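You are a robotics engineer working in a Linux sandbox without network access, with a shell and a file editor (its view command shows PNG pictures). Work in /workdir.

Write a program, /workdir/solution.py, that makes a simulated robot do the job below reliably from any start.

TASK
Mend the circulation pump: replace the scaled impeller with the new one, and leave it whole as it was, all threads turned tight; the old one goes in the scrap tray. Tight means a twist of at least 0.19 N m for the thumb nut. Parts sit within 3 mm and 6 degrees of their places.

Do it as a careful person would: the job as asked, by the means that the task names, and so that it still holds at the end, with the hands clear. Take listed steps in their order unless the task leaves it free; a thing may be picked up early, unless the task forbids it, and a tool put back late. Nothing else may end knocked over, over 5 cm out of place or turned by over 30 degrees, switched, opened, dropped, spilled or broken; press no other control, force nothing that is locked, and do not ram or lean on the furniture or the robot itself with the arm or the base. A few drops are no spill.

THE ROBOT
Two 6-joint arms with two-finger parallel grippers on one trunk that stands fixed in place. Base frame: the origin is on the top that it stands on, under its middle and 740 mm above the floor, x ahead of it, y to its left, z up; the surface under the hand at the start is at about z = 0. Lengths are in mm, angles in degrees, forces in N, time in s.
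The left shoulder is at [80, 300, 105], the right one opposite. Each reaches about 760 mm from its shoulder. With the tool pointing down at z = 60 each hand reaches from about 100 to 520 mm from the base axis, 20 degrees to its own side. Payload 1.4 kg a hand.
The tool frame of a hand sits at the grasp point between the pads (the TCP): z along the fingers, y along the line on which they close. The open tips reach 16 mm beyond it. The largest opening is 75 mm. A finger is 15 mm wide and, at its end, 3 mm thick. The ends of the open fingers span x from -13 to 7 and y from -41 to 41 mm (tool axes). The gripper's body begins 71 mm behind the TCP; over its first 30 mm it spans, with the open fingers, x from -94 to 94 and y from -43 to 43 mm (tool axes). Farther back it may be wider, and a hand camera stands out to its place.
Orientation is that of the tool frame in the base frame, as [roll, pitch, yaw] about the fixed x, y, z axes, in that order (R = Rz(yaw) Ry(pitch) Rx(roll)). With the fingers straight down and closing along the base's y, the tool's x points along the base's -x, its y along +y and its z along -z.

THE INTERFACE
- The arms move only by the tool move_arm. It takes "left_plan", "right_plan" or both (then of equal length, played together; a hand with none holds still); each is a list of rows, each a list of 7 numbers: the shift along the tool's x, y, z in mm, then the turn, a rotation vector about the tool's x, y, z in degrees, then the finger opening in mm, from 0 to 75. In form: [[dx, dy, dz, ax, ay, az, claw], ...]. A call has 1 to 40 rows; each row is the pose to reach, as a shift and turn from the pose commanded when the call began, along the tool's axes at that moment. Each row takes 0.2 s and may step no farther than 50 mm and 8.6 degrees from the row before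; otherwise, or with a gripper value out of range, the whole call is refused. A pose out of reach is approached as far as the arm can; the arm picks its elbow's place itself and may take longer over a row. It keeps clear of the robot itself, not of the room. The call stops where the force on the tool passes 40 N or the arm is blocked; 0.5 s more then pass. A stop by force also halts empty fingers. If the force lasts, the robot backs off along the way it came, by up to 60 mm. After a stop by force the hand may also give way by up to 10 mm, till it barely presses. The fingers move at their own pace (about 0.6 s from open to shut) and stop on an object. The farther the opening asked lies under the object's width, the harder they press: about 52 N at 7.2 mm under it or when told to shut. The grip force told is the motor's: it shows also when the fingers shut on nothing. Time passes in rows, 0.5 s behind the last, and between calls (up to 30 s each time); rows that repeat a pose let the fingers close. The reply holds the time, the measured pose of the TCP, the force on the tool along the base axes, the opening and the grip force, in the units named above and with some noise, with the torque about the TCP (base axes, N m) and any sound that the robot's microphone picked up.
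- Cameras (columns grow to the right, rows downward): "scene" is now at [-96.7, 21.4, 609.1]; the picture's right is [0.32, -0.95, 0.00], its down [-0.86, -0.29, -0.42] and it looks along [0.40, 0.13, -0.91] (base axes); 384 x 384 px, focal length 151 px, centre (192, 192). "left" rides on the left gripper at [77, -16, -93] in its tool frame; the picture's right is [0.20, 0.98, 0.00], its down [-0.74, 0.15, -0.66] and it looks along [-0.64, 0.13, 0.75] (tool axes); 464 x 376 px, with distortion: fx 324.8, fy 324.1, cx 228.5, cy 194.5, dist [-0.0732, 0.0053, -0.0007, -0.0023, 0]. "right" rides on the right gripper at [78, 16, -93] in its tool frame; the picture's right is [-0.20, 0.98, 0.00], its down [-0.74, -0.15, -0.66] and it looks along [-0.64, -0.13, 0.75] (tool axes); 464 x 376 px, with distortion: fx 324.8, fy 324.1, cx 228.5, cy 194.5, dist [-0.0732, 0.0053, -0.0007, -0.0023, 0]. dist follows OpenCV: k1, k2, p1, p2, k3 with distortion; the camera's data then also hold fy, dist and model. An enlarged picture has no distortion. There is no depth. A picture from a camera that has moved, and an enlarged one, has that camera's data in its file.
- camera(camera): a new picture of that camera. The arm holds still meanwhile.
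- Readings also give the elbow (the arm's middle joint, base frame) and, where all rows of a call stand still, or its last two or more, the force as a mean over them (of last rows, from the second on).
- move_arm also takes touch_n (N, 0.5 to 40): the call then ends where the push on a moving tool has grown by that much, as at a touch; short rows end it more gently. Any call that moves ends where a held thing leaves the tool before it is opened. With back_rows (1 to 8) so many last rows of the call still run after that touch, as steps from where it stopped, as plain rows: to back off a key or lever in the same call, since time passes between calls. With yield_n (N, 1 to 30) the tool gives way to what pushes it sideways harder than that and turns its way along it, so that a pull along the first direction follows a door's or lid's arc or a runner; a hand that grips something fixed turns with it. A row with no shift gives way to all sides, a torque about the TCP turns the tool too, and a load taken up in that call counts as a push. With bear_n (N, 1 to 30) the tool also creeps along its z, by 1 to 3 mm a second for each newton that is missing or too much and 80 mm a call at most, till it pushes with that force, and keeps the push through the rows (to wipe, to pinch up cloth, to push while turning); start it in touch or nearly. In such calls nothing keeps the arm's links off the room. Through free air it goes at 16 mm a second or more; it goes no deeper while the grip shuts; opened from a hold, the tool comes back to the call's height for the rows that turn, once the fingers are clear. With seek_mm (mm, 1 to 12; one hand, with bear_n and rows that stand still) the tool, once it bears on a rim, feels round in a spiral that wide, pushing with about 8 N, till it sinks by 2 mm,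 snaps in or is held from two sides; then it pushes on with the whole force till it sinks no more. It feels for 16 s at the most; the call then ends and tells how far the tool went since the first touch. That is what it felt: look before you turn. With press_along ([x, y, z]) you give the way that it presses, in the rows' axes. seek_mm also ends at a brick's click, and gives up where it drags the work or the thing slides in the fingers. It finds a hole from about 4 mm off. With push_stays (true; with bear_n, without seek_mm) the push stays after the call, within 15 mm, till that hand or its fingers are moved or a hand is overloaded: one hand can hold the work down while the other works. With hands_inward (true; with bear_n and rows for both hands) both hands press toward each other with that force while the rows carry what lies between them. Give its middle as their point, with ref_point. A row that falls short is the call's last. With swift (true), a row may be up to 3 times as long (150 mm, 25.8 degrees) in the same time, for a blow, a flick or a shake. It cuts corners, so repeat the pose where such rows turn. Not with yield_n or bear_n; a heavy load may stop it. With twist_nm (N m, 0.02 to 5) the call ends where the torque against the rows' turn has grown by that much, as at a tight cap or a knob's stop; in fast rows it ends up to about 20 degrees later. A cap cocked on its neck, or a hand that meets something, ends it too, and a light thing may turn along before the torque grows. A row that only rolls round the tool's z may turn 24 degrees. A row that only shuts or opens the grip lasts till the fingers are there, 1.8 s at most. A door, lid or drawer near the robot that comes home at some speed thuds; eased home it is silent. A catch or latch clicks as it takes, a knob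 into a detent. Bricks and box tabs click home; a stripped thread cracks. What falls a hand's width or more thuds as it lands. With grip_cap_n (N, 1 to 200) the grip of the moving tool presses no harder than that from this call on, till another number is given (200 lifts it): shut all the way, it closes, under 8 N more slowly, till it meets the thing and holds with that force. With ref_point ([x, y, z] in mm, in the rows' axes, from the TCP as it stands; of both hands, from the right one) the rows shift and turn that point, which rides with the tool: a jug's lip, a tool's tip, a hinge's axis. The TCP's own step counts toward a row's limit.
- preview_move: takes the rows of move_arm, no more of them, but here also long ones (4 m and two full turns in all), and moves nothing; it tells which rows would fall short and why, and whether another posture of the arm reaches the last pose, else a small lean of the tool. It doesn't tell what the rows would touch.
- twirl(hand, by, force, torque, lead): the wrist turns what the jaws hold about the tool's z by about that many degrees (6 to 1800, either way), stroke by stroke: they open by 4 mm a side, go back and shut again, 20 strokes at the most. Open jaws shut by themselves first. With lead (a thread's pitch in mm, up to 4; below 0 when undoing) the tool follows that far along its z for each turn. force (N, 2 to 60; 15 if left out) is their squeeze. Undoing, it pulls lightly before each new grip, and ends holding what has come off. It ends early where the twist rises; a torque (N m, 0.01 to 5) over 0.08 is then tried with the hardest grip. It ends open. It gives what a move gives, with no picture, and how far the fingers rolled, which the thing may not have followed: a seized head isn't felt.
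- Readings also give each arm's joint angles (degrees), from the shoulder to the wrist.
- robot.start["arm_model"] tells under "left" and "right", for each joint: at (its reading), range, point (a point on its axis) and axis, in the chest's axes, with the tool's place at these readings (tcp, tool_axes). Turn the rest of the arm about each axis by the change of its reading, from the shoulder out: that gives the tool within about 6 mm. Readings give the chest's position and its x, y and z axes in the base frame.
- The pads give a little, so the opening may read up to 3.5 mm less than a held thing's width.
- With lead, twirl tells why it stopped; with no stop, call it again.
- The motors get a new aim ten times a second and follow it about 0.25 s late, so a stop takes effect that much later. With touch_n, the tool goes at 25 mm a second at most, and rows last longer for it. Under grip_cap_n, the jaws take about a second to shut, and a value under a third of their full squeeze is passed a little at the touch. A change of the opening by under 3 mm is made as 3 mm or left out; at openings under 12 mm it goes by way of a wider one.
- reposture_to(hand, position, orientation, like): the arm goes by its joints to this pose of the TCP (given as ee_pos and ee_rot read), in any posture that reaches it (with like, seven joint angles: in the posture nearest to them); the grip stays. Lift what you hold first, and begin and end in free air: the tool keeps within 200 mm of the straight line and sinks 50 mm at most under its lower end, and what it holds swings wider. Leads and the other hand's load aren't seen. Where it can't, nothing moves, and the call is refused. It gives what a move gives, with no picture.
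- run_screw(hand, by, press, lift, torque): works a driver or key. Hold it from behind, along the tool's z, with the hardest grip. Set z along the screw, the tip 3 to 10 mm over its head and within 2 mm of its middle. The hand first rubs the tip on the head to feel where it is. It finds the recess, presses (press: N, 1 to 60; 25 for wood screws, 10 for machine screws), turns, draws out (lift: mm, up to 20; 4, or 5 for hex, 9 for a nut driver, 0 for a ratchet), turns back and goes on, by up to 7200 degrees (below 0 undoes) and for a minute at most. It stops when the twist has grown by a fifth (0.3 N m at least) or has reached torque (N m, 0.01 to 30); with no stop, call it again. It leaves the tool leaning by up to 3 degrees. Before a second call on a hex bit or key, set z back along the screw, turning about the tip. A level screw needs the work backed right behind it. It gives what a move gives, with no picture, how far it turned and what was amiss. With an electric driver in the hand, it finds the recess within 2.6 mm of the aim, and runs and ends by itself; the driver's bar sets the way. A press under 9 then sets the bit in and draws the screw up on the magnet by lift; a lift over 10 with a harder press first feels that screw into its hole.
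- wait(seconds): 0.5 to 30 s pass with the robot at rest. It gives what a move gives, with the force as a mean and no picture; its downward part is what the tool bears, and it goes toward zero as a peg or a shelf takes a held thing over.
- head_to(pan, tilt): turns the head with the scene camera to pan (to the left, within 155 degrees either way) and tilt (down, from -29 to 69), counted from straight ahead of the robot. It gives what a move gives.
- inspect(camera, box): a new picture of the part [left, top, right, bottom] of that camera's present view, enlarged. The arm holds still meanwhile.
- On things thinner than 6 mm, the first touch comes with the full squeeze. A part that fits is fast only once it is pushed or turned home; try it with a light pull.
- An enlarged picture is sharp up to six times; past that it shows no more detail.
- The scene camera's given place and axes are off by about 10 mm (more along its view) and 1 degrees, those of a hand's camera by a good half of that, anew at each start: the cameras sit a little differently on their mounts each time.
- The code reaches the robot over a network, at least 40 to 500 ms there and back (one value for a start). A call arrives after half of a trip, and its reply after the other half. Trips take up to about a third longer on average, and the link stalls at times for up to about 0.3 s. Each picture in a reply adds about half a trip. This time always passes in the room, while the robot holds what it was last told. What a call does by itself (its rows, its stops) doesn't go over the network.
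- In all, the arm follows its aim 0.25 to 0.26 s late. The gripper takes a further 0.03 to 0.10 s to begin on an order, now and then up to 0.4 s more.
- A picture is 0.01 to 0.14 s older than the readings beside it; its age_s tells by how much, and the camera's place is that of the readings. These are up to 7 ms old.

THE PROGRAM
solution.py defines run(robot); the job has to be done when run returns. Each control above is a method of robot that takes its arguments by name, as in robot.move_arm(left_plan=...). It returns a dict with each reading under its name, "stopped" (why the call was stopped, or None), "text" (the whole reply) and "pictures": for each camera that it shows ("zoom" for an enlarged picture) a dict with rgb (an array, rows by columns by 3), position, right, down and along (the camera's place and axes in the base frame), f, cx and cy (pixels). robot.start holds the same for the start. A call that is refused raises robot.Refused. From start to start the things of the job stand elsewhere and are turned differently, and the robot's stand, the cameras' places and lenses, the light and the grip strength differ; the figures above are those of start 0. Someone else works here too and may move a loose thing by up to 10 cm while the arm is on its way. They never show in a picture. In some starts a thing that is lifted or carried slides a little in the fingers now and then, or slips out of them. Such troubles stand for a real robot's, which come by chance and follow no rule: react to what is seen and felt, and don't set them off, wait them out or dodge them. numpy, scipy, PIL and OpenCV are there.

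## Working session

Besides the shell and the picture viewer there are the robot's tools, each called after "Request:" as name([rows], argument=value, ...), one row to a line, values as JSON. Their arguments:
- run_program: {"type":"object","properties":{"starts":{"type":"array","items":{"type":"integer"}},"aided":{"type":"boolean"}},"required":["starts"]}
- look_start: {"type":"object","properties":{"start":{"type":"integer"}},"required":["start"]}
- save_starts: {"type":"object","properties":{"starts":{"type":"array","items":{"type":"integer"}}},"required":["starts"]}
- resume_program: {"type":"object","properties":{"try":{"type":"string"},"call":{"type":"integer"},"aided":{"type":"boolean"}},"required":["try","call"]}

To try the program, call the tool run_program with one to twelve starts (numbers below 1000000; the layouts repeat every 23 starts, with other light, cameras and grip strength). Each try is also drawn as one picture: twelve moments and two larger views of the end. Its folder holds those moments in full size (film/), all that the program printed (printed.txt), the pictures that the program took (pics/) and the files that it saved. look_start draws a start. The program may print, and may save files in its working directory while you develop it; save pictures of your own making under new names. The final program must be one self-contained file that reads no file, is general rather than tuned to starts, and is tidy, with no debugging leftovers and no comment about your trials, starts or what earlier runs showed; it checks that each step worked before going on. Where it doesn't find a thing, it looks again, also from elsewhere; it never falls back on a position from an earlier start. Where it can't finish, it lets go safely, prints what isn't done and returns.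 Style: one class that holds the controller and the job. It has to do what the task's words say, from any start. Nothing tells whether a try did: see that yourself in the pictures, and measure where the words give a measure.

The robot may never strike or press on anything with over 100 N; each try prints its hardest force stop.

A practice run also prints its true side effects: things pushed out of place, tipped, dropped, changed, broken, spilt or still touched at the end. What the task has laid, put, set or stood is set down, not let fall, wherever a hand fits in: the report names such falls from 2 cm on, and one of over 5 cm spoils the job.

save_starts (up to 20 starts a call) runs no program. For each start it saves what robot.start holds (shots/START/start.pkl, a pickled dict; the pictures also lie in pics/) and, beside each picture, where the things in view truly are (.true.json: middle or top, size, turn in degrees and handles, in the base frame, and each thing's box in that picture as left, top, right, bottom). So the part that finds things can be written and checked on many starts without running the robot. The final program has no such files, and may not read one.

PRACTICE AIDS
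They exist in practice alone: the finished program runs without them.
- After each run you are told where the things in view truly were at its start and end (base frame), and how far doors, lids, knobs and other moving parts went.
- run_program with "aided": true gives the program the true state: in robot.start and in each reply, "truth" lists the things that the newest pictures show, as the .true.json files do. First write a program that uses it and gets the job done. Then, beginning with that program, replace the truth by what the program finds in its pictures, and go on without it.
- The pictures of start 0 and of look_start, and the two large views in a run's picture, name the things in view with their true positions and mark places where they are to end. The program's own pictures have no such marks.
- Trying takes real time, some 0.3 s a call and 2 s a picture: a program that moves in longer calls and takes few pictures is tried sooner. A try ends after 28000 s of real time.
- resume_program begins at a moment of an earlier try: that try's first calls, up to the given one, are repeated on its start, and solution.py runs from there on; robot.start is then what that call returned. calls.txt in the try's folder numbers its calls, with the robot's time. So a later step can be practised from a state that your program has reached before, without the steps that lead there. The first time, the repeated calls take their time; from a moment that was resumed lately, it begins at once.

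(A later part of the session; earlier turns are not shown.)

Request:
run_program(starts=[62,70,78,81,88,91], aided=true)

```text
start 62: the program ran to its end; ended at 494 s after 280 calls; force stops 0; side effects: none; picture: runs/023_start62/film.png
truly, at the start (base frame, mm): pump motor middle [220.0, 407.0, 57.0], turned -79.0 degrees; new impeller middle [113.0, 622.0, 18.0], turned -89.0 degrees; pump cover middle [216.0, 406.0, 105.0], turned -79.0 degrees; thumb nut middle [228.0, 339.0, 109.0], turned -79.0 degrees; scrap top [218.0, 144.0, 4.0], turned -101.0 degrees; parts tray middle [201.0, 684.0, 6.0], turned -89.0 degrees; leaflet middle [485.0, 350.0, 133.0], turned -90.0 degrees
truly, at the end (base frame, mm): pump motor middle [220.0, 406.0, 57.0], turned -80.0 degrees; new impeller middle [124.0, 626.0, 18.0], turned -86.0 degrees; pump cover middle [215.0, 406.0, 105.0], turned -80.0 degrees; thumb nut middle [82.0, 617.0, 17.0], turned -4.0 degrees; scrap top [218.0, 144.0, 4.0], turned -101.0 degrees; parts tray middle [201.0, 683.0, 6.0], turned -89.0 degrees; leaflet middle [485.0, 350.0, 133.0], turned -90.0 degrees; scrap tray middle [218.0, 144.0, 13.0], turned -101.0 degrees
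Stopped: the thumb nut is out of the hand's reach. Not done: drops.

start 70: the program ran to its end; ended at 413 s after 307 calls; force stops 0; side effects: cp nut1 was dropped, not set down; picture: runs/023_start70/film.png
truly, at the start (base frame, mm): pump motor middle [378.0, 119.0, 57.0], turned -115.0 degrees; new impeller middle [500.0, 359.0, 18.0], turned -133.0 degrees; pump cover middle [373.0, 121.0, 105.0], turned -115.0 degrees; thumb nut middle [402.0, 183.0, 109.0], turned -115.0 degrees; thumb nut middle [345.0, 60.0, 109.0], turned -115.0 degrees; scrap top [215.0, -67.0, 4.0], turned -155.0 degrees; parts tray middle [607.0, 342.0, 6.0], turned -133.0 degrees; leaflet middle [499.0, -105.0, 133.0], turned -133.0 degrees; scrap tray middle [215.0, -67.0, 13.0], turned -155.0 degrees
truly, at the end (base frame, mm): pump motor middle [378.0, 119.0, 57.0], turned -115.0 degrees; new impeller middle [500.0, 359.0, 18.0], turned -133.0 degrees; pump cover middle [373.0, 121.0, 105.0], turned -115.0 degrees; thumb nut middle [402.0, 183.0, 109.0], turned -115.0 degrees; thumb nut middle [308.0, 65.0, 14.0], turned 135.0 degrees; scrap top [218.0, -85.0, 4.0], turned -164.0 degrees; scrap tray middle [218.0, -85.0, 13.0], turned -164.0 degrees; leaflet middle [499.0, -105.0, 133.0], turned -133.0 degrees
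Stopped: the thumb nut is out of the hand's reach. Not done: drops.

start 78: the program ran to its end; ended at 485 s after 392 calls; force stops 0; side effects: none; picture: runs/023_start78/film.png
truly, at the start (base frame, mm): pump motor middle [280.0, 113.0, 57.0], turned -101.0 degrees; new impeller middle [280.0, 316.0, 18.0], turned -91.0 degrees; pump cover middle [276.0, 114.0, 105.0], turned -101.0 degrees; thumb nut middle [288.0, 181.0, 109.0], turned -101.0 degrees; thumb nut middle [263.0, 47.0, 109.0], turned -101.0 degrees; scrap top [399.0, -205.0, 4.0], turned -95.0 degrees; parts tray middle [371.0, 374.0, 6.0], turned -91.0 degrees; scrap tray middle [399.0, -205.0, 13.0], turned -95.0 degrees; leaflet middle [635.0, 50.0, 133.0], turned -90.0 degrees
truly, at the end (base frame, mm): pump motor middle [281.0, 113.0, 57.0], turned -101.0 degrees; new impeller middle [280.0, 316.0, 18.0], turned -91.0 degrees; pump cover middle [276.0, 114.0, 105.0], turned -101.0 degrees; thumb nut middle [289.0, 181.0, 115.0], turned 79.0 degrees; thumb nut middle [263.0, 47.0, 109.0], turned -101.0 degrees; scrap top [399.0, -205.0, 4.0], turned -95.0 degrees; scrap tray middle [399.0, -205.0, 13.0], turned -95.0 degrees; parts tray middle [371.0, 374.0, 6.0], turned -91.0 degrees; leaflet middle [635.0, 50.0, 133.0], turned -90.0 degrees
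Stopped: the thumb nut is nowhere to be seen. Not done: drops.

start 81: the program ran to its end; ended at 250 s after 159 calls; force stops 0; side effects: none; picture: runs/023_start81/film.png
truly, at the start (base frame, mm): pump motor middle [339.0, 166.0, 57.0], turned -92.0 degrees; new impeller middle [529.0, 403.0, 18.0], turned -156.0 degrees; pump cover middle [334.0, 166.0, 105.0], turned -92.0 degrees; thumb nut middle [336.0, 234.0, 109.0], turned -92.0 degrees; thumb nut middle [332.0, 98.0, 109.0], turned -92.0 degrees; scrap top [209.0, -49.0, 4.0], turned -131.0 degrees; parts tray middle [621.0, 345.0, 6.0], turned -156.0 degrees; leaflet middle [501.0, -110.0, 133.0], turned -134.0 degrees; scrap tray middle [209.0, -49.0, 13.0], turned -131.0 degrees
truly, at the end (base frame, mm): pump motor middle [339.0, 166.0, 57.0], turned -92.0 degrees; new impeller middle [529.0, 403.0, 18.0], turned -156.0 degrees; pump cover middle [334.0, 166.0, 105.0], turned -92.0 degrees; thumb nut middle [336.0, 234.0, 109.0], turned -92.0 degrees; thumb nut middle [106.0, 94.0, 13.0], turned 100.0 degrees; scrap top [209.0, -49.0, 4.0], turned -131.0 degrees; leaflet middle [501.0, -110.0, 133.0], turned -134.0 degrees; scrap tray middle [209.0, -49.0, 13.0], turned -131.0 degrees
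Stopped: the thumb nut is out of the hand's reach. Not done: drops.

start 88: the program ran to its end; ended at 369 s after 273 calls; force stops 1, the hardest at 44 N; side effects: none; picture: runs/023_start88/film.png
truly, at the start (base frame, mm): pump motor middle [349.0, 249.0, 57.0], turned -136.0 degrees; new impeller middle [479.0, 458.0, 18.0], turned -136.0 degrees; guide ring middle [345.0, 253.0, 88.0], turned -136.0 degrees; pump cover middle [345.0, 253.0, 105.0], turned -136.0 degrees; thumb nut middle [394.0, 300.0, 109.0], turned -136.0 degrees; thumb nut middle [297.0, 205.0, 109.0], turned -136.0 degrees; scaled impeller middle [345.0, 253.0, 82.0], turned -136.0 degrees; scrap top [202.0, 36.0, 4.0], turned -142.0 degrees; parts tray middle [584.0, 435.0, 6.0], turned -136.0 degrees; leaflet middle [555.0, 11.0, 133.0], turned -135.0 degrees; scrap tray middle [202.0, 36.0, 13.0], turned -142.0 degrees
truly, at the end (base frame, mm): pump motor middle [399.0, 357.0, 57.0], turned -143.0 degrees; new impeller middle [509.0, 476.0, 18.0], turned -133.0 degrees; pump cover middle [396.0, 361.0, 105.0], turned -143.0 degrees; thumb nut middle [450.0, 402.0, 109.0], turned 2.0 degrees; thumb nut middle [631.0, 388.0, 17.0], turned -25.0 degrees; scrap top [202.0, 36.0, 4.0], turned -142.0 degrees; scrap tray middle [202.0, 36.0, 13.0], turned -142.0 degrees; leaflet middle [555.0, 11.0, 133.0], turned -135.0 degrees
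Stopped: the thumb nut is out of the hand's reach. Not done: drops.

start 91: the program ran to its end; ended at 292 s after 161 calls; force stops 0; side effects: none; picture: runs/023_start91/film.png
truly, at the start (base frame, mm): pump motor middle [370.0, 240.0, 57.0], turned 172.0 degrees; guide ring middle [370.0, 245.0, 88.0], turned 172.0 degrees; pump cover middle [370.0, 245.0, 105.0], turned 172.0 degrees; thumb nut middle [438.0, 235.0, 109.0], turned 172.0 degrees; thumb nut middle [303.0, 255.0, 109.0], turned 172.0 degrees; scaled impeller middle [370.0, 245.0, 82.0], turned 172.0 degrees; scrap top [296.0, 13.0, 4.0], turned -115.0 degrees; scrap tray middle [296.0, 13.0, 13.0], turned -115.0 degrees; parts tray middle [646.0, 431.0, 6.0], turned -136.0 degrees; leaflet middle [626.0, 12.0, 133.0], turned -135.0 degrees
truly, at the end (base frame, mm): pump motor middle [370.0, 240.0, 57.0], turned 172.0 degrees; new impeller middle [541.0, 455.0, 18.0], turned -136.0 degrees; pump cover middle [370.0, 245.0, 105.0], turned 172.0 degrees; thumb nut middle [453.0, 417.0, 8.0], turned 145.0 degrees; thumb nut middle [303.0, 255.0, 109.0], turned 172.0 degrees; scrap top [296.0, 13.0, 4.0], turned -115.0 degrees; scrap tray middle [296.0, 13.0, 13.0], turned -115.0 degrees; leaflet middle [626.0, 12.0, 133.0], turned -135.0 degrees
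Stopped: the thumb nut is out of the hand's reach. Not done: drops.
```

```bash
cd /workdir/dev; cat > tq.sh <<'E'
#!/bin/bash
# tq.sh run : compact trace of the drop rounds
awk '/checkpoint d0/{p=1} p' /workdir/runs/$1/dbg.txt | grep -v ' fit \|< glance\|< watch  True\|< let_go\|> set_down\|< slide_to\|< search\|< lose\|< set_down' | sed -E 's/thumb nut/nut/; s/guide ring/ring/; s/ impeller//; s/([0-9]\.[0-9]{2})[0-9]+/\1/g; s/\.0([],  ])/\1/g; s/ +/ /g; s/\| true//; s/tilt /t/; s/yaw /y/; s/, /,/g; s/ F\[[^]]*\]//; s/ call / #/' | cut -c1-170
E
chmod +x tq.sh; for s in 81 91 88; do echo "#### $s"; ./tq.sh 023_start$s | grep -v scan; done
```

```text
#### 81
== checkpoint d0 116 203.4
> take nut/bench pump #116 t 203.4
 < sight nut/bench True r228 az-58 z42.7 s0 t7 w39.6  [179,113,8] t0 y140 err [ 2.8 -3.9 0.5]
 < sight nut/bench True r227 az-57 z9.8 s-1 t7 w39.6  [179,113,8] t0 y140 err [ 1.3 -3.5 1.5]
< take r225 az-58 z38.8 s-0 t5 w24.6  [178,113,36] t0 y140 err [ 1.5 -3.1 1.4]
 ! 133 219.9 stopped in row 4 (left hand): the held thing left the tool; the commanded pose is now the measured one []
DROP near False 135
> lose #135 t 222.7
 > search nut/bench #137 t 225.1
 ident 142 nut False up 0.32 2nd 0.50 0.55@88 0.55@44 0.52@21 -> slope 0  [106,94,13] t90 y100 err [ 4.9 -1.2 -5. ]
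 ident 145 nut False up 0.51 2nd 0.42 0.52@20 0.51@122 0.51@21 -> slope 0  [106,94,13] t90 y100 err [ 4.9 -1.2 -5. ]
 ident 146 nut False up 0.40 2nd 0.51 0.59@41 0.57@19 0.56@44 -> slope 0  [106,94,13] t90 y100 err [ 2.9 -9.2 -5. ]
 ident 151 nut False up 0.49 2nd 0.54 0.60@85 0.56@92 0.54@18 -> slope 0  [106,94,13] t90 y100 err [ 4.9 -1.2 -5. ]
 ident 152 nut False up 0.43 2nd 0.44 0.58@19 0.53@87 0.51@23 -> slope 0  [106,94,13] t90 y100 err [ 6.9 -9.2 -5. ]
 ident 155 nut False up 0.46 2nd 0.50 0.56@85 0.56@124 0.54@44 -> slope 0  [106,94,13] t90 y100 err [ 4.9 -1.2 -5. ]
 ident 156 nut False up 0.36 2nd 0.41 0.56@92 0.54@42 0.54@44 -> slope 0  [106,94,13] t90 y100 err [-3.1 0.8 -5. ]
 ident 157 nut True up 0.47 2nd 0.49 0.67@22 0.57@16 0.55@22 -> slope 22  [106,94,13] t90 y100 err [ 2. 0.4 -9.5]
LANDED  [106,94,13] t90 y100 err [ 2. 0.4 -9.5] rel [ 73. -223. -0.] slope 22
== checkpoint r0 157 239.3
> take nut/astray bench #157 t 239.3
#### 91
== checkpoint d0 131 250.8
> take nut/bench pump #131 t 250.8
 < sight nut/bench True r375 az14 z37.3 s0 t12 w39.8  [422,389,8] t0 y108 err [ 2.3 0.9 -0.5]
 < sight nut/bench True r375 az14 z7.7 s-0 t12 w39.8  [422,389,8] t0 y108 err [1.5 0.2 0.7]
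< take r373 az14 z37.4 s0 t12 w24.8  [422,389,36] t0 y109 err [2.2 0.5 0.2]
 ! 151 274.6 None ['heard thud']
DROP near False 152
> lose #152 t 276.6
 > search nut/bench #154 t 279.3
 ident 159 nut True up 0.63 2nd 0.67 0.69@9 0.68@9 0.67@7 -> slope 0  [453,417,8] t180 y145 err [ 2.7 -0.5 -3.6]
LANDED  [453,417,8] t180 y145 err [ 2.7 -0.5 -3.6] rel [ -57. -181. 4.] slope 0
== checkpoint r0 159 283.2
RECOVERED  [453,417,8] t180 y145 err [ 2.7 -0.5 -3.6] slope 0
== checkpoint d1 159 283.2
> take nut/bench pump #159 t 283.2
#### 88
== checkpoint d0 142 219.2
> take nut/bench pump #142 t 219.2
 < sight nut/bench True r373 az-42 z40.1 s0 t0 w39.7  [337,51,8] t0 y119 err [ 0.8 -0.3 2. ]
 < sight nut/bench True r372 az-42 z10.6 s-0 t1 w39.7  [337,51,8] t0 y119 err [ 0.1 -0.1 2.9]
< take r371 az-42 z39.4 s-0 t0 w24.6  [337,52,35] t0 y120 err [-0.2 -1.3 2.1]
 ! 161 239.6 None ['heard thud']
DROP near False 162
> lose #162 t 241.1
 > search nut/bench #165 t 244.4
 ident 170 nut True up 0.66 2nd 0.57 0.70@4 0.67@4 0.64@3 -> slope 0  [394,300,109] t0 y-136 err [ 1.8 0. -0.5]
LANDED  [394,300,109] t0 y-136 err [ 1.8 0. -0.5] rel [-68. 0. 109.] slope 0
== checkpoint r0 170 247.6
> take nut/astray bench #170 t 247.6
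 < sight nut/astray True r335 az-0 z140.8 s-90 t8 w39.7  [394,300,109] t0 y-136 err [ 1.2 -0.7 -0.8]
 < sight nut/astray True r334 az-0 z109 s-89 t8 w39.7  [394,300,109] t0 y-136 err [ 0.5 -0.2 0.2]
< take r336 az-1 z117.3 s-89 t7 w24.6  [397,295,113] t2 y-137 err [-1.1 0.1 1.6]
 ! 189 271 stopped in row 10 (left hand): the force on the tool passed its limit at 44 N (the readings are from after the stop); the commanded pose is now the me ['stops 
 ! 190 272.2 None ['stops so far 1,the hardest at 44 N']
 ! 191 273.2 None ['stops so far 1,the hardest at 44 N']
 ! 192 274.1 None ['stops so far 1,the hardest at 44 N']
 ! 193 275.5 None ['stops so far 1,the hardest at 44 N']
 ! 195 288.7 stopped in row 15 (left hand): the held thing left the tool; the commanded pose is now the measured one ['stops so far 1,the hardest at 44 N']
 > lose #196 t 288.7
 ! 197 289.9 None ['stops so far 1,the hardest at 44 N']
 ! 198 291.3 None ['stops so far 1,the hardest at 44 N']
 ! 199 292.3 None ['stops so far 1,the hardest at 44 N']
 ! 200 293.2 None ['stops so far 1,the hardest at 44 N']
 > search nut/bench #200 t 293.2
 ! 201 296.3 None ['stops so far 1,the hardest at 44 N']
 ! 202 297.2 None ['stops so far 1,the hardest at 44 N']
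 ! 204 299.1 None ['stops so far 1,the hardest at 44 N']
 ! 205 300 None ['stops so far 1,the hardest at 44 N']
 ! 207 301.6 None ['stops so far 1,the hardest at 44 N']
 ident 209 nut False up 0.46 2nd 0.35 0.56@90 0.55@88 0.48@19 -> slope 0  [631,388,17] t90 y-25 err [ 5.2 8.3 -5. ]
 ident 210 nut False up 0.43 2nd 0.32 0.53@90 0.51@91 0.51@18 -> slope 0  [631,388,17] t90 y-25 err [17.2 14.3 -5. ]
 ident 211 nut False up 0.41 2nd 0.28 0.53@88 0.52@91 0.49@19 -> slope 0  [631,388,17] t90 y-25 err [13.2 6.3 -5. ]
 ! 212 306.3 None ['stops so far 1,the hardest at 44 N']
 ident 214 nut False up 0.23 2nd 0.24 0.43@44 0.43@87 0.38@125 -> slope 0  [631,388,17] t90 y-25 err [-106.8 48.3 -5. ]
 ident 215 nut False up 0.38 2nd 0.27 0.61@90 0.51@90 0.43@50 -> slope 0  [450,402,109] t0 y2 err [ 46.2 18.3 -97. ]
 ident 216 nut False up 0.20 2nd 0.14 0.42@43 0.42@124 0.40@46 -> slope 0  [450,402,109] t0 y2 err [ 64.2 30.3 -97. ]
 ! 217 311.3 None ['stops so far 1,the hardest at 44 N']
 ! 219 313.8 None ['stops so far 1,the hardest at 44 N']
 ! 221 315.1 None ['stops so far 1,the hardest at 44 N']
 ! 222 316.1 None ['stops so far 1,the hardest at 44 N']
 ident 224 nut False up 0.42 2nd 0.35 0.57@87 0.56@91 0.49@49 -> slope 0  [631,388,17] t90 y-25 err [ 3.2 6.3 -5. ]
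 ident 225 nut False up 0.46 2nd 0.37 0.55@91 0.53@24 0.52@19 -> slope 0  [631,388,17] t90 y-25 err [11.2 2.3 -5. ]
 ident 226 nut False up 0.42 2nd 0.35 0.59@90 0.53@23 0.52@17 -> slope 0  [631,388,17] t90 y-25 err [15.2 12.3 -5. ]
 ! 227 320.6 None ['stops so far 1,the hardest at 44 N']
 ! 228 321.5 None ['stops so far 1,the hardest at 44 N']
 ! 230 323.9 None ['stops so far 1,the hardest at 44 N']
 ! 232 325.4 None ['stops so far 1,the hardest at 44 N']
 ! 234 327.5 None ['stops so far 1,the hardest at 44 N']
 ! 236 330.4 None ['stops so far 1,the hardest at 44 N']
 ident 238 nut False up 0.46 2nd 0.33 0.57@88 0.56@91 0.49@13 -> slope 0  [631,388,17] t90 y-25 err [ 4.3 6.9 -5. ]
 ident 239 nut False up 0.47 2nd 0.35 0.57@91 0.52@90 0.50@45 -> slope 0  [631,388,17] t90 y-25 err [14.3 14.9 -5. ]
 ident 240 nut False up 0.44 2nd 0.33 0.53@91 0.53@123 0.52@90 -> slope 0  [631,388,17] t90 y-25 err [10.3 0.9 -5. ]
 ! 241 334.6 None ['stops so far 1,the hardest at 44 N']
 ! 242 335.6 None ['stops so far 1,the hardest at 44 N']
 ! 243 336.5 None ['stops so far 1,the hardest at 44 N']
 ident 245 nut False up 0.45 2nd 0.35 0.60@91 0.56@88 0.52@25 -> slope 0  [631,388,17] t90 y-25 err [ 4.3 4.9 -5. ]
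 ident 246 nut False up 0.46 2nd 0.36 0.60@88 0.56@90 0.51@124 -> slope 0  [631,388,17] t90 y-25 err [14.3 12.9 -5. ]
 ! 247 341.4 None ['stops so far 1,the hardest at 44 N']
 ! 249 344.4 None ['stops so far 1,the hardest at 44 N']
 ! 251 346.6 None ['stops so far 1,the hardest at 44 N']
 ident 253 nut False up 0.40 2nd 0.35 0.57@87 0.55@90 0.51@48 -> slope 0  [631,388,17] t90 y-25 err [-0.9 6.5 -5. ]
 ! 254 348.7 None ['stops so far 1,the hardest at 44 N']
 ident 256 nut False up 0.41 2nd 0.35 0.55@89 0.53@87 0.48@38 -> slope 0  [631,388,17] t90 y-25 err [ 3.1 6.5 -5. ]
 ident 257 nut False up 0.50 2nd 0.32 0.55@44 0.55@87 0.51@91 -> slope 0  [631,388,17] t90 y-25 err [11.1 4.5 -5. ]
 ident 258 nut False up 0.42 2nd 0.33 0.53@89 0.53@89 0.51@24 -> slope 0  [631,388,17] t90 y-25 err [13.1 12.5 -5. ]
 ! 259 352.6 None ['stops so far 1,the hardest at 44 N']
 ! 261 354.3 None ['stops so far 1,the hardest at 44 N']
 ! 263 356.7 None ['stops so far 1,the hardest at 44 N']
 ! 265 358.6 None ['stops so far 1,the hardest at 44 N']
 ident 267 nut False up 0.38 2nd 0.35 0.58@90 0.58@88 0.54@23 -> slope 0  [631,388,17] t90 y-25 err [ 7.3 2.1 -5. ]
 ident 268 nut True up 0.50 2nd 0.35 0.63@88 0.58@90 0.51@19 -> slope 88  [631,388,17] t90 y-25 err [-1.5 2.9 10.1]
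 < watch False r480 az9 z158.6 s-0 t21 w74.5  [631,388,17] t90 y-25 err [-1.5 2.9 10.1]
> take nut/astray bench #268 t 358.6
 ! 269 362.1 None ['stops so far 1,the hardest at 44 N']
 ! 270 363.1 None ['stops so far 1,the hardest at 44 N']
 ! 271 364.1 None ['stops so far 1,the hardest at 44 N']
 ! 272 367.7 None ['stops so far 1,the hardest at 44 N']
 ! 273 368.6 None ['stops so far 1,the hardest at 44 N']
```

```bash
cd /workdir; ls; ls dev dev/v4; wc -l dev/p*.py dev/v4/*.py
```

```text
dev
pics
runs
shots
solution.py
start0
dev:
CT9.npy
V.npy
a.txt
all.py
an.py
b.txt
ba1.py
ba2.py
base0.py
build.py
ck.py
col.pkl
core.py
dbg.py
e1.py
e10.py
e11.py
e12.py
e13.py
e14.py
e2.py
e3.py
e4.py
e5.py
e6.py
e7.py
e8.py
e9.py
ed.py
err1.py
ev.py
fing.py
fz.py
hs.py
ins.py
kfit.py
kin.py
lay.py
lay2.py
lg.py
m.png
m2.png
mv.py
ov.py
p1.py
p2.py
p3.py
p4.py
p5.py
p6.py
p7.py
sv.py
t1.py
t10.py
t11.py
t12.py
t13.py
t14.py
t15.py
t16.py
t17.py
t2.py
t3.py
t4.py
t5.py
t6.py
t7.py
t8.py
t9.py
tl.py
tq.sh
tr.sh
v1
v2
v3
v4
vis.py
x0.py
y0.py

dev/v4:
dbg.py
p1.py
p2.py
p3.py
p4.py
p5.py
p6.py
p7.py
   378 dev/p1.py
   252 dev/p2.py
    52 dev/p3.py
   338 dev/p4.py
   145 dev/p5.py
   239 dev/p6.py
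   148 dev/p7.py
   103 dev/v4/dbg.py
   371 dev/v4/p1.py
   241 dev/v4/p2.py
    52 dev/v4/p3.py
   284 dev/v4/p4.py
   130 dev/v4/p5.py
   226 dev/v4/p6.py
   139 dev/v4/p7.py
  3098 total
```

```bash
cd /workdir/dev; cat p1.py
```

```text
"""Replaces the circulation pump's impeller with the left arm.

Everything is located by fitting outlines to pictures: roughly with the scene camera, then closely with the
hand camera. Lengths are in mm, angles in degrees, and poses are 4 x 4 matrices.
"""
from functools import partial
from itertools import chain, product
from types import SimpleNamespace

import cv2
import numpy as np
from scipy.optimize import least_squares
from scipy.spatial.transform import Rotation

inv = np.linalg.inv
norm = np.linalg.norm


def rot(v):
    """Rotation matrix of a rotation vector."""
    return cv2.Rodrigues(np.radians(np.asarray(v, float)))[0]


def frame(p=(0, 0, 0), R=None):
    T = np.eye(4)
    T[:3, 3] = p
    if R is not None:
        T[:3, :3] = R
    return T


def turn(x=0, y=0, z=0):
    return frame(R=rot([x, y, z]))


def up(z):
    return frame((0, 0, z))


def pose_of(x):
    """Pose from a shift and a rotation vector."""
    return frame(x[:3], rot(x[3:6]))


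def vec_of(T):
    """Shift and rotation vector of a pose."""
    return np.r_[T[:3, 3], np.degrees(Rotation.from_matrix(T[:3, :3]).as_rotvec())]


def apply(T, P):
    return np.asarray(P, float) @ T[:3, :3].T + T[:3, 3]


def wrap(a, period=360):
    return (a + period / 2) % period - period / 2


def yaw_of(T):
    return np.degrees(np.arctan2(-T[0, 1], T[1, 1]))


def slope_of(T):
    return np.degrees(np.arccos(np.clip(T[2, 2], -1, 1)))


def upright(T, z):
    """The level pose at height z with the place and yaw of T."""
    return frame((T[0, 3], T[1, 3], z)) @ turn(z=yaw_of(T))


def tube(x, y, r_in, r_out, z0, z1, edges=""):
    """Edges that show: o and i the outer and inner one on top, b and h those below, s the sides."""
    return ("tube", x, y, r_in, r_out, z0, z1, edges)


def box(x0, x1, y0, y1, z0, z1, edges=""):
    """Edges that show: x and y the top ones along these axes."""
    return ("box", x0, x1, y0, y1, z0, z1, edges)


def walls(tray):
    """The four walls of a tray."""
    _, x0, x1, y0, y1, _, top, _ = tray[0]
    return [box(x0, x0 + 5, y0, y1, 0, top), box(x1 - 5, x1, y0, y1, 0, top),
            box(x0, x1, y0, y0 + 5, 0, top), box(x0, x1, y1 - 5, y1, 0, top)]


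def moved(shape, x, z):
    """A shape, shifted along x and z."""
    return [(kind, a + x, b + x * (kind == "box"), c, d, z0 + z, z1 + z, edges)
            for kind, a, b, c, d, z0, z1, edges in shape]


def span(shape, pose):
    """The heights of the lowest and the highest point of a shape's tubes."""
    heights = [apply(pose, (x, y, z))[2] + side * r * np.hypot(*pose[2, :2])
               for kind, x, y, _, r, z0, z1, _ in shape if kind == "tube" for z in (z0, z1) for side in (-1, 1)]
    return min(heights), max(heights)


DOWN = frame(R=np.diag([-1.0, 1.0, -1.0]))
PAD = np.array([-1.0, 0.0, 10.0])
FINGER = np.array([[-37.06, 1.39, -20.86], [-7.4, -0.04, 14.83], [4.68, 0.25, 15.85],
                   [5.65, 2.69, 15.78], [5.78, 7.48, -11.83], [5.91, 13.21, -25.86]])
STIFFNESS = np.array([95.0, 95.0, 95.0, 11.0, 11.0, 11.0])
HAND_LEVELS = np.array([15.8, 8, 0, -12, -26, -40, -50, -71])
HAND_BODY = np.array([*product(np.linspace(-94, 8, 8), np.linspace(-43, 43, 7), [-71]),
                      *product((66, 82, 98), (-33, -16, 1), [-81]), (30, -8, -105), (50, -12, -98)])
SPINS = np.array([0] + [side * spin for spin in range(15, 106, 15) for side in (1, -1)])
SEEK = [(0, 0), (-1.7, 0), (1.7, 0), (0, 1.5), (0, -1.5), (-3.4, 0), (3.4, 0)]
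LEANS = (-31, 42)
TILTS = (0, 6, 12, 18, 24, 30, 36, 42, -8, -16, -24, -31)
ATTITUDES = [(0, 0), (180, 0), *product((20, 43, 90, 123), range(0, 360, 30))]
BENCH = (330, 220)
CELL = 2.0
RAY = np.r_[0:12:0.8, 12:40:2, 40:130:3]

STUD = 68.0
THREAD, PITCH = 6.0, 1.0
TIGHT, NUT_GRIP = 0.3, 36.0
NUT = [tube(0, 0, 3.08, 12.6, 4.5, 16, "oisb"), tube(0, 0, 3.08, 7.5, 0, 4.5, "bh")]
RING = [tube(0, 0, 12.7, 29, 0, 17, "ois")]
IMPELLER = [tube(0, 0, 3.2, 8.08, 9, 28, "ois"), tube(0, 0, 0, 20.8, 0, 8, "b")]
COVER = [tube(0, 0, 11.8, 16.05, 18.9, 47, "ois"), tube(0, 0, 12, 37.85, 0, 18.9, "o"),
         box(-60, -30, -8.4, 8.4, 0, 9.7, "x"), box(30, 60, -8.4, 8.4, 0, 9.7, "x"),
         tube(-STUD, 0, 3.66, 9.86, 0, 19, "ois"), tube(STUD, 0, 3.66, 9.86, 0, 19, "ois")]
BODY = [box(-84.4, 84.4, -54.5, 54.5, 0, 6, "xy"), tube(0, 0, 0, 36, 4, 66), tube(0, 0, 35, 42.8, 60, 67, "o"),
        tube(0, 0, 30.5, 37.9, 66, 82, "oi"), tube(0, 0, 23.1, 31.5, 66, 78.7, "i"), tube(0, 0, 0, 3, 66, 89.5, "os"),
        box(-60, -36, -8, 8, 64, 72.8, "x"), box(36, 60, -8, 8, 64, 72.8, "x"),
        tube(-STUD, 0, 0, 9.85, 64, 82, "os"), tube(-STUD, 0, 0, 2.65, 82, 113, "os"),
        tube(STUD, 0, 0, 9.85, 64, 82, "os"), tube(STUD, 0, 0, 2.65, 82, 113, "os"),
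        box(10, 30, 30, 66, 60, 80), box(-20, 20, 30, 50, 16, 48)]
PIPE_END = np.array([20.0, 58.0, 78.0])
PUMP_TOP = BODY[:1] + moved(COVER, 0, 82) + moved(NUT, STUD, 101) + moved(NUT, -STUD, 101)
SCRAP_TRAY = [box(-70, 70, -70, 70, 23, 25, "xy")]
PARTS_TRAY = [box(-125, 125, -155, 155, 10, 12, "xy")]
TRAY_FLOOR = 4.0
LEAFLET = [box(-215, 215, 0.577 * z - 107, 96, 0, z) for z in range(22, 270, 22)]
LEAFLET_LINES = [box(left, 200, 0.577 * z - 94, 0.577 * z - 93.9, z - 1, z, "x")
                 for left, z in ((-200, 2), (-200, 9), (58, 93.5), (-200, 124), (-200, 237), (-200, 263))]

# Colours as log(red / green) and log(blue / green), with their tolerances.
GREY, WHITE = np.array([-0.02, 0.03, 0.12, 0.12]), np.array([0.0, -0.04, 0.1, 0.1])
GOLD, YELLOW = np.array([0.18, -0.72, 0.18, 0.25]), np.array([0.12, -0.58, 0.12, 0.15])
RED, BLUE = np.array([0.58, -0.06, 0.2, 0.15]), np.array([-0.45, 0.55, 0.3, 0.3])
BROWN, PAPER = np.array([0.22, -0.36, 0.12, 0.15]), np.array([0.0, -0.04, 0.15, 0.1])


def new_part(name, shape, colour, grip, fingers, seat, entry, x=0.0, keeps_yaw=False, force=8.0, tips=180):
    """grip is the pads' height on it; fingers its width and the openings that clear it and squeeze it.

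    seat and entry are the heights of its underside at home and where it meets its guide; force is the most
    that it takes to push it home, tips the steepest slope at which it is looked for after a fall.
    place is "pump" (rise over its seat), "hand", "bench" or "scrap" (at pose).
    """
    width, gape, squeeze = fingers
    return SimpleNamespace(name=name, shape=shape, colour=colour, grip=grip, width=width, gape=gape, squeeze=squeeze,
                           seat=seat, entry=entry, x=x, keeps_yaw=keeps_yaw, force=force, tips=tips,
                           place="pump", rise=0.0, pose=None, height=max(solid[6] for solid in shape),
                           thread=THREAD * (shape is NUT), blur=2.0 if shape is RING else 3.5)


class Job:
    def __init__(self, robot):
        self.robot = robot
        self.state = robot.start
        model = robot.start["arm_model"]["left"]
        chest = np.array(robot.start["chest position"])
        joints = [0, 1, 3, 4, 5, 6]
        self.q_at = np.array(model["at"])[joints]
        self.limits = np.array(model["range"])[joints]
        self.points = np.array(model["point"])[joints] + chest
        axes = np.array(model["axis"])[joints]
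        self.axes = axes / norm(axes, axis=1)[:, None]
        self.home = frame(model["tcp"] + chest, Rotation.from_matrix(np.array(model["tool_axes"]).T).as_matrix())
        self.base = self.points[0, :2]
        self.offsets, self.doubt = np.zeros(6), 9.0
        self.command = self.reading()
        self.opening = 75.0
        self.mount = inv(self.camera_pose(robot.start["pictures"]["left"])) @ self.reading()
        self.nuts = [new_part("thumb nut", NUT, GOLD, 9.5, (24.7, 40, 20), 101, 113, x) for x in (STUD, -STUD)]
        self.cover = new_part("cover", COVER, GREY, 34, (31, 56, 24), 82, 113, keeps_yaw=True, tips=45)
        self.ring = new_part("guide ring", RING, BLUE, 12, (56.7, 75, 53), 79, 82, keeps_yaw=True, tips=45)
        self.old, self.new = (new_part(name, IMPELLER, colour, 22, (14.8, 36, 8), 68, 89.5, force=32)
                              for name, colour in (("old impeller", BROWN), ("new impeller", WHITE)))
        self.new.place = "bench"
        self.parts = [*self.nuts, self.cover, self.ring, self.old, self.new]
        self.pump = self.scrap_tray = self.parts_tray = self.leaflet = None
        self.held = self.grasp = self.first_grasp = None
        self.booked, self.blocked = [], []

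    # ---- kinematics

    def fk(self, q, jacobian=False):
        T = np.eye(4)
        lines = []
        for point, axis, angle in zip(self.points, self.axes, q - self.q_at):
            lines.append((apply(T, point), T[:3, :3] @ axis))
            R = rot(axis * angle)
            T = T @ frame(point - R @ point, R)
        T = T @ self.home
        if not jacobian:
            return T
        at, along = np.array(lines).transpose(1, 0, 2)
        return T, np.vstack([np.radians(np.cross(along, T[:3, 3] - at)).T, along.T])

    def ik(self, T, q):
        """Joint angles for a pose, and whether they were found."""
        q = q.copy()
        for _ in range(25):
            F, J = self.fk(q, True)
            error = np.r_[T[:3, 3] - F[:3, 3], np.degrees(cv2.Rodrigues(T[:3, :3] @ F[:3, :3].T)[0][:, 0])]
            if np.abs(error).max() < 0.01:
                return q, True
            step = np.linalg.solve(J.T @ J + 1e-4 * np.eye(6), J.T @ error)
            q += step * min(1, 20 / np.abs(step).max())
        return q, False

    def joints(self):
        return np.array(self.state["left_joint angles"])[[0, 1, 3, 4, 5, 6]]

    def reading(self, hand="left"):
        R = Rotation.from_euler("xyz", self.state[hand + "_ee_rot"], degrees=True).as_matrix()
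        return frame(self.state[hand + "_ee_pos"], R)

    def drift(self, offsets):
        """The readings are right at the hand's first place. This is the shift that the offsets would cause there."""
        return frame((self.fk(self.q_at + offsets) - self.home)[:3, 3] * [1, 1, 0])

    def corrected(self, q, read, offsets):
        return inv(self.drift(offsets)) @ self.fk(q + offsets) @ inv(self.fk(q)) @ read

    def motors(self, T, q):
        """The joint readings at a true pose, searched for from those given, and whether they were found."""
        q, found = self.ik(self.drift(self.offsets) @ T, q + self.offsets)
        return q - self.offsets, found

    def tool(self):
        """Where the tool truly is."""
        return self.corrected(self.joints(), self.reading(), self.offsets)

    def azimuth(self, p):
        return np.degrees(np.arctan2(p[1] - self.base[1], p[0] - self.base[0]))

    def radius(self, p):
        return norm(p[:2] - self.base)

    def polar(self, radius, azimuth, z=0):
        a = np.radians(azimuth)
        return np.r_[self.base + radius * np.array([np.cos(a), np.sin(a)]), z]

    def hand_pose(self, p, spin=0, tilt=0):
        """Pads at p, spun about the vertical and tilted about the closing axis."""
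        return frame(p) @ turn(z=self.azimuth(p) + spin) @ turn(y=-tilt) @ DOWN @ frame(-PAD)

    def posture(self, T):
        """True joint angles for a pose, and the least distance of them or their readings from a limit."""
        azimuth = self.azimuth(T[:3, 3])
        q, found = self.ik(T, np.array([-azimuth, 15, 90, 70, 90, wrap(yaw_of(T) - azimuth)]))
        motors, found = self.motors(T, q - self.offsets) if found else (q, False)
        angles = np.array([q - self.doubt, q + self.doubt, motors])
        margin = min((angles - self.limits[:, 0]).min(), (self.limits[:, 1] - angles).min(), angles[:, 2].min() - 20)
        return q, margin if found else -99.0

    def reachable(self, T, margin=3.0):
        return self.posture(T)[1] > margin

    def raised(self, T, z):
        """The pose over T with the pads at height z, leaning outward as far as the reach needs."""
        p = apply(T, PAD)
        outward = turn(z=self.azimuth(p))
        for height in np.r_[z:p[2]:-15]:
            for lean in range(0, 52, 3):
                U = frame((p[0], p[1], height)) @ outward @ turn(y=-lean) @ inv(outward) @ frame(-p) @ T
                if self.reachable(U, 1.5):
                    return U
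        return T

    def hovering(self, radius, azimuth, z, spin=0):
        return self.raised(self.hand_pose(self.polar(radius, azimuth, 20), spin), z)

    def loaded(self, T, push):
        """The pose to aim at so that the soft arm stands at T while it pushes down with that force."""
        q = self.posture(T)[0]
        levers = np.degrees(self.fk(q, True)[1][2]) / 1000
        return self.fk(q - np.degrees(levers * push / STIFFNESS))

    # ---- motion

    def call(self, name, **arguments):
        reply = getattr(self.robot, name)(**arguments)
        if "left_ee_pos" in reply:
            self.state = reply
        return reply

    def aim_for(self, motors, slack=0.3):
        """The pose to command for joint readings."""
        return self.fk(np.clip(motors, self.limits[:, 0] + slack, self.limits[:, 1] - slack))

    def row(self, aim, opening):
        return [*map(float, vec_of(inv(self.command) @ aim)), float(opening)]

    def spares_body(self, T):
        """Whether the arm can come down to a pose without getting close to the robot itself."""
        T = frame(-8 * rot([0, 0, self.azimuth(T[:3, 3])])[:, 0]) @ T
        over, at = (self.motors(U, self.posture(U)[0])[0] for U in (self.raised(T, 150), T))
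        rows = [self.row(self.aim_for(q), self.opening) for q in (*np.linspace(self.joints(), over, 6)[1:], at)]
        return f"{len(rows)} (row" not in self.call("preview_move", left_plan=rows)["text"]

    def follow(self, steps, hold=1, slack=0.3, **options):
        """Plays true poses as rows; a number among them is a row that sets the fingers.

        From a row that falls short it goes on farther from the joints' limits. Returns why it stopped early, if it did.
        """
        q, aim, plan = self.joints(), self.command, []
        for k, step in enumerate(steps):
            aims = [aim]
            if np.isscalar(step):
                self.opening = step
            else:
                q = self.motors(step, q)[0]
                aims = self.line(aim, self.aim_for(q, slack), *((120, 25) if options.get("swift") else (45, 8)))
            plan += [(aim, self.opening, k) for aim in aims]
            aim = aims[-1]
        plan += plan[-1:] * hold
        while plan:
            part, plan = plan[:40], plan[40:]
            reply = self.call("move_arm", left_plan=[self.row(aim, opening) for aim, opening, _ in part], **options)
            if reply["stopped"] or any("out of reach" in key for key in reply):
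                self.command = self.reading()
                if reply["stopped"] or slack > 4:
                    return reply["stopped"] or "out of reach"
                _, self.opening, k = min(part, key=lambda entry: norm(self.row(entry[0], 0)))
                return self.follow(steps[k:], hold, slack + 2, **options)
            self.command = part[-1][0]
        return None

    @staticmethod
    def line(A, B, step=25.0, swing=6.0):
        x = vec_of(inv(A) @ B)
        n = int(max(1, np.ceil(norm(x[:3]) / step), np.ceil(norm(x[3:]) / swing)))
        return [A @ pose_of(x * k / n) for k in range(1, n + 1)]

    def arc(self, A, B, step=35.0):
        """Poses from A to B along which all joints turn evenly."""
        a, b = self.posture(A)[0], self.posture(B)[0]
        path = [self.fk(q) for q in np.linspace(a, b, 13)]
        moves = np.array([vec_of(inv(S) @ T) for S, T in zip(path, path[1:])])
        n = 12 * max(norm(moves[:, :3], axis=1).max() / step, norm(moves[:, 3:], axis=1).max() / 7.5)
        return [self.fk(q) for q in np.linspace(a, b, int(n) + 2)[1:]]

    def go(self, T, step=25.0, **options):
        return self.follow(self.line(self.tool(), T, step), **options)

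    def travel(self, T, height):
        """Goes to a pose up, across with the pads at that height, and down. It draws in to pass the leaflet."""
        A = self.tool()
        B, C = self.raised(A, height), self.raised(T, height)
        stops = [A, B, C, T]
        if self.leaflet is not None and not all(self.hand_clear(U, self.opening) for U in self.arc(B, C)[1:-2]):
            stops[2:2] = [self.hovering(260, self.azimuth(U[:3, 3]), height) for U in (B, C)]
        path = [pose for S, E in zip(stops, stops[1:]) if S is not E for pose in self.arc(S, E)]
        return self.follow(path) or self.trim(T, 4)

    def settle(self, T, within=0.6, limit=8.0):
        return self.go(T, 10) or self.trim(T, within, limit)

    def trim(self, T, within, limit=20.0):
        """Works off what friction or an earlier stop has left between the tool and its pose, up to a limit."""
        for _ in range(3):
            miss = vec_of(inv(self.tool()) @ T)
            if (norm(miss[:3]) < within and norm(miss[3:]) < 0.45 + 0.15 * within) or norm(miss[:3]) > limit:
                break
            self.command = self.command @ pose_of(-(0.6 if norm(miss[:3]) < 3 else 0.85) * miss)
            if stopped := self.follow([T]):
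                return stopped
        return None
```

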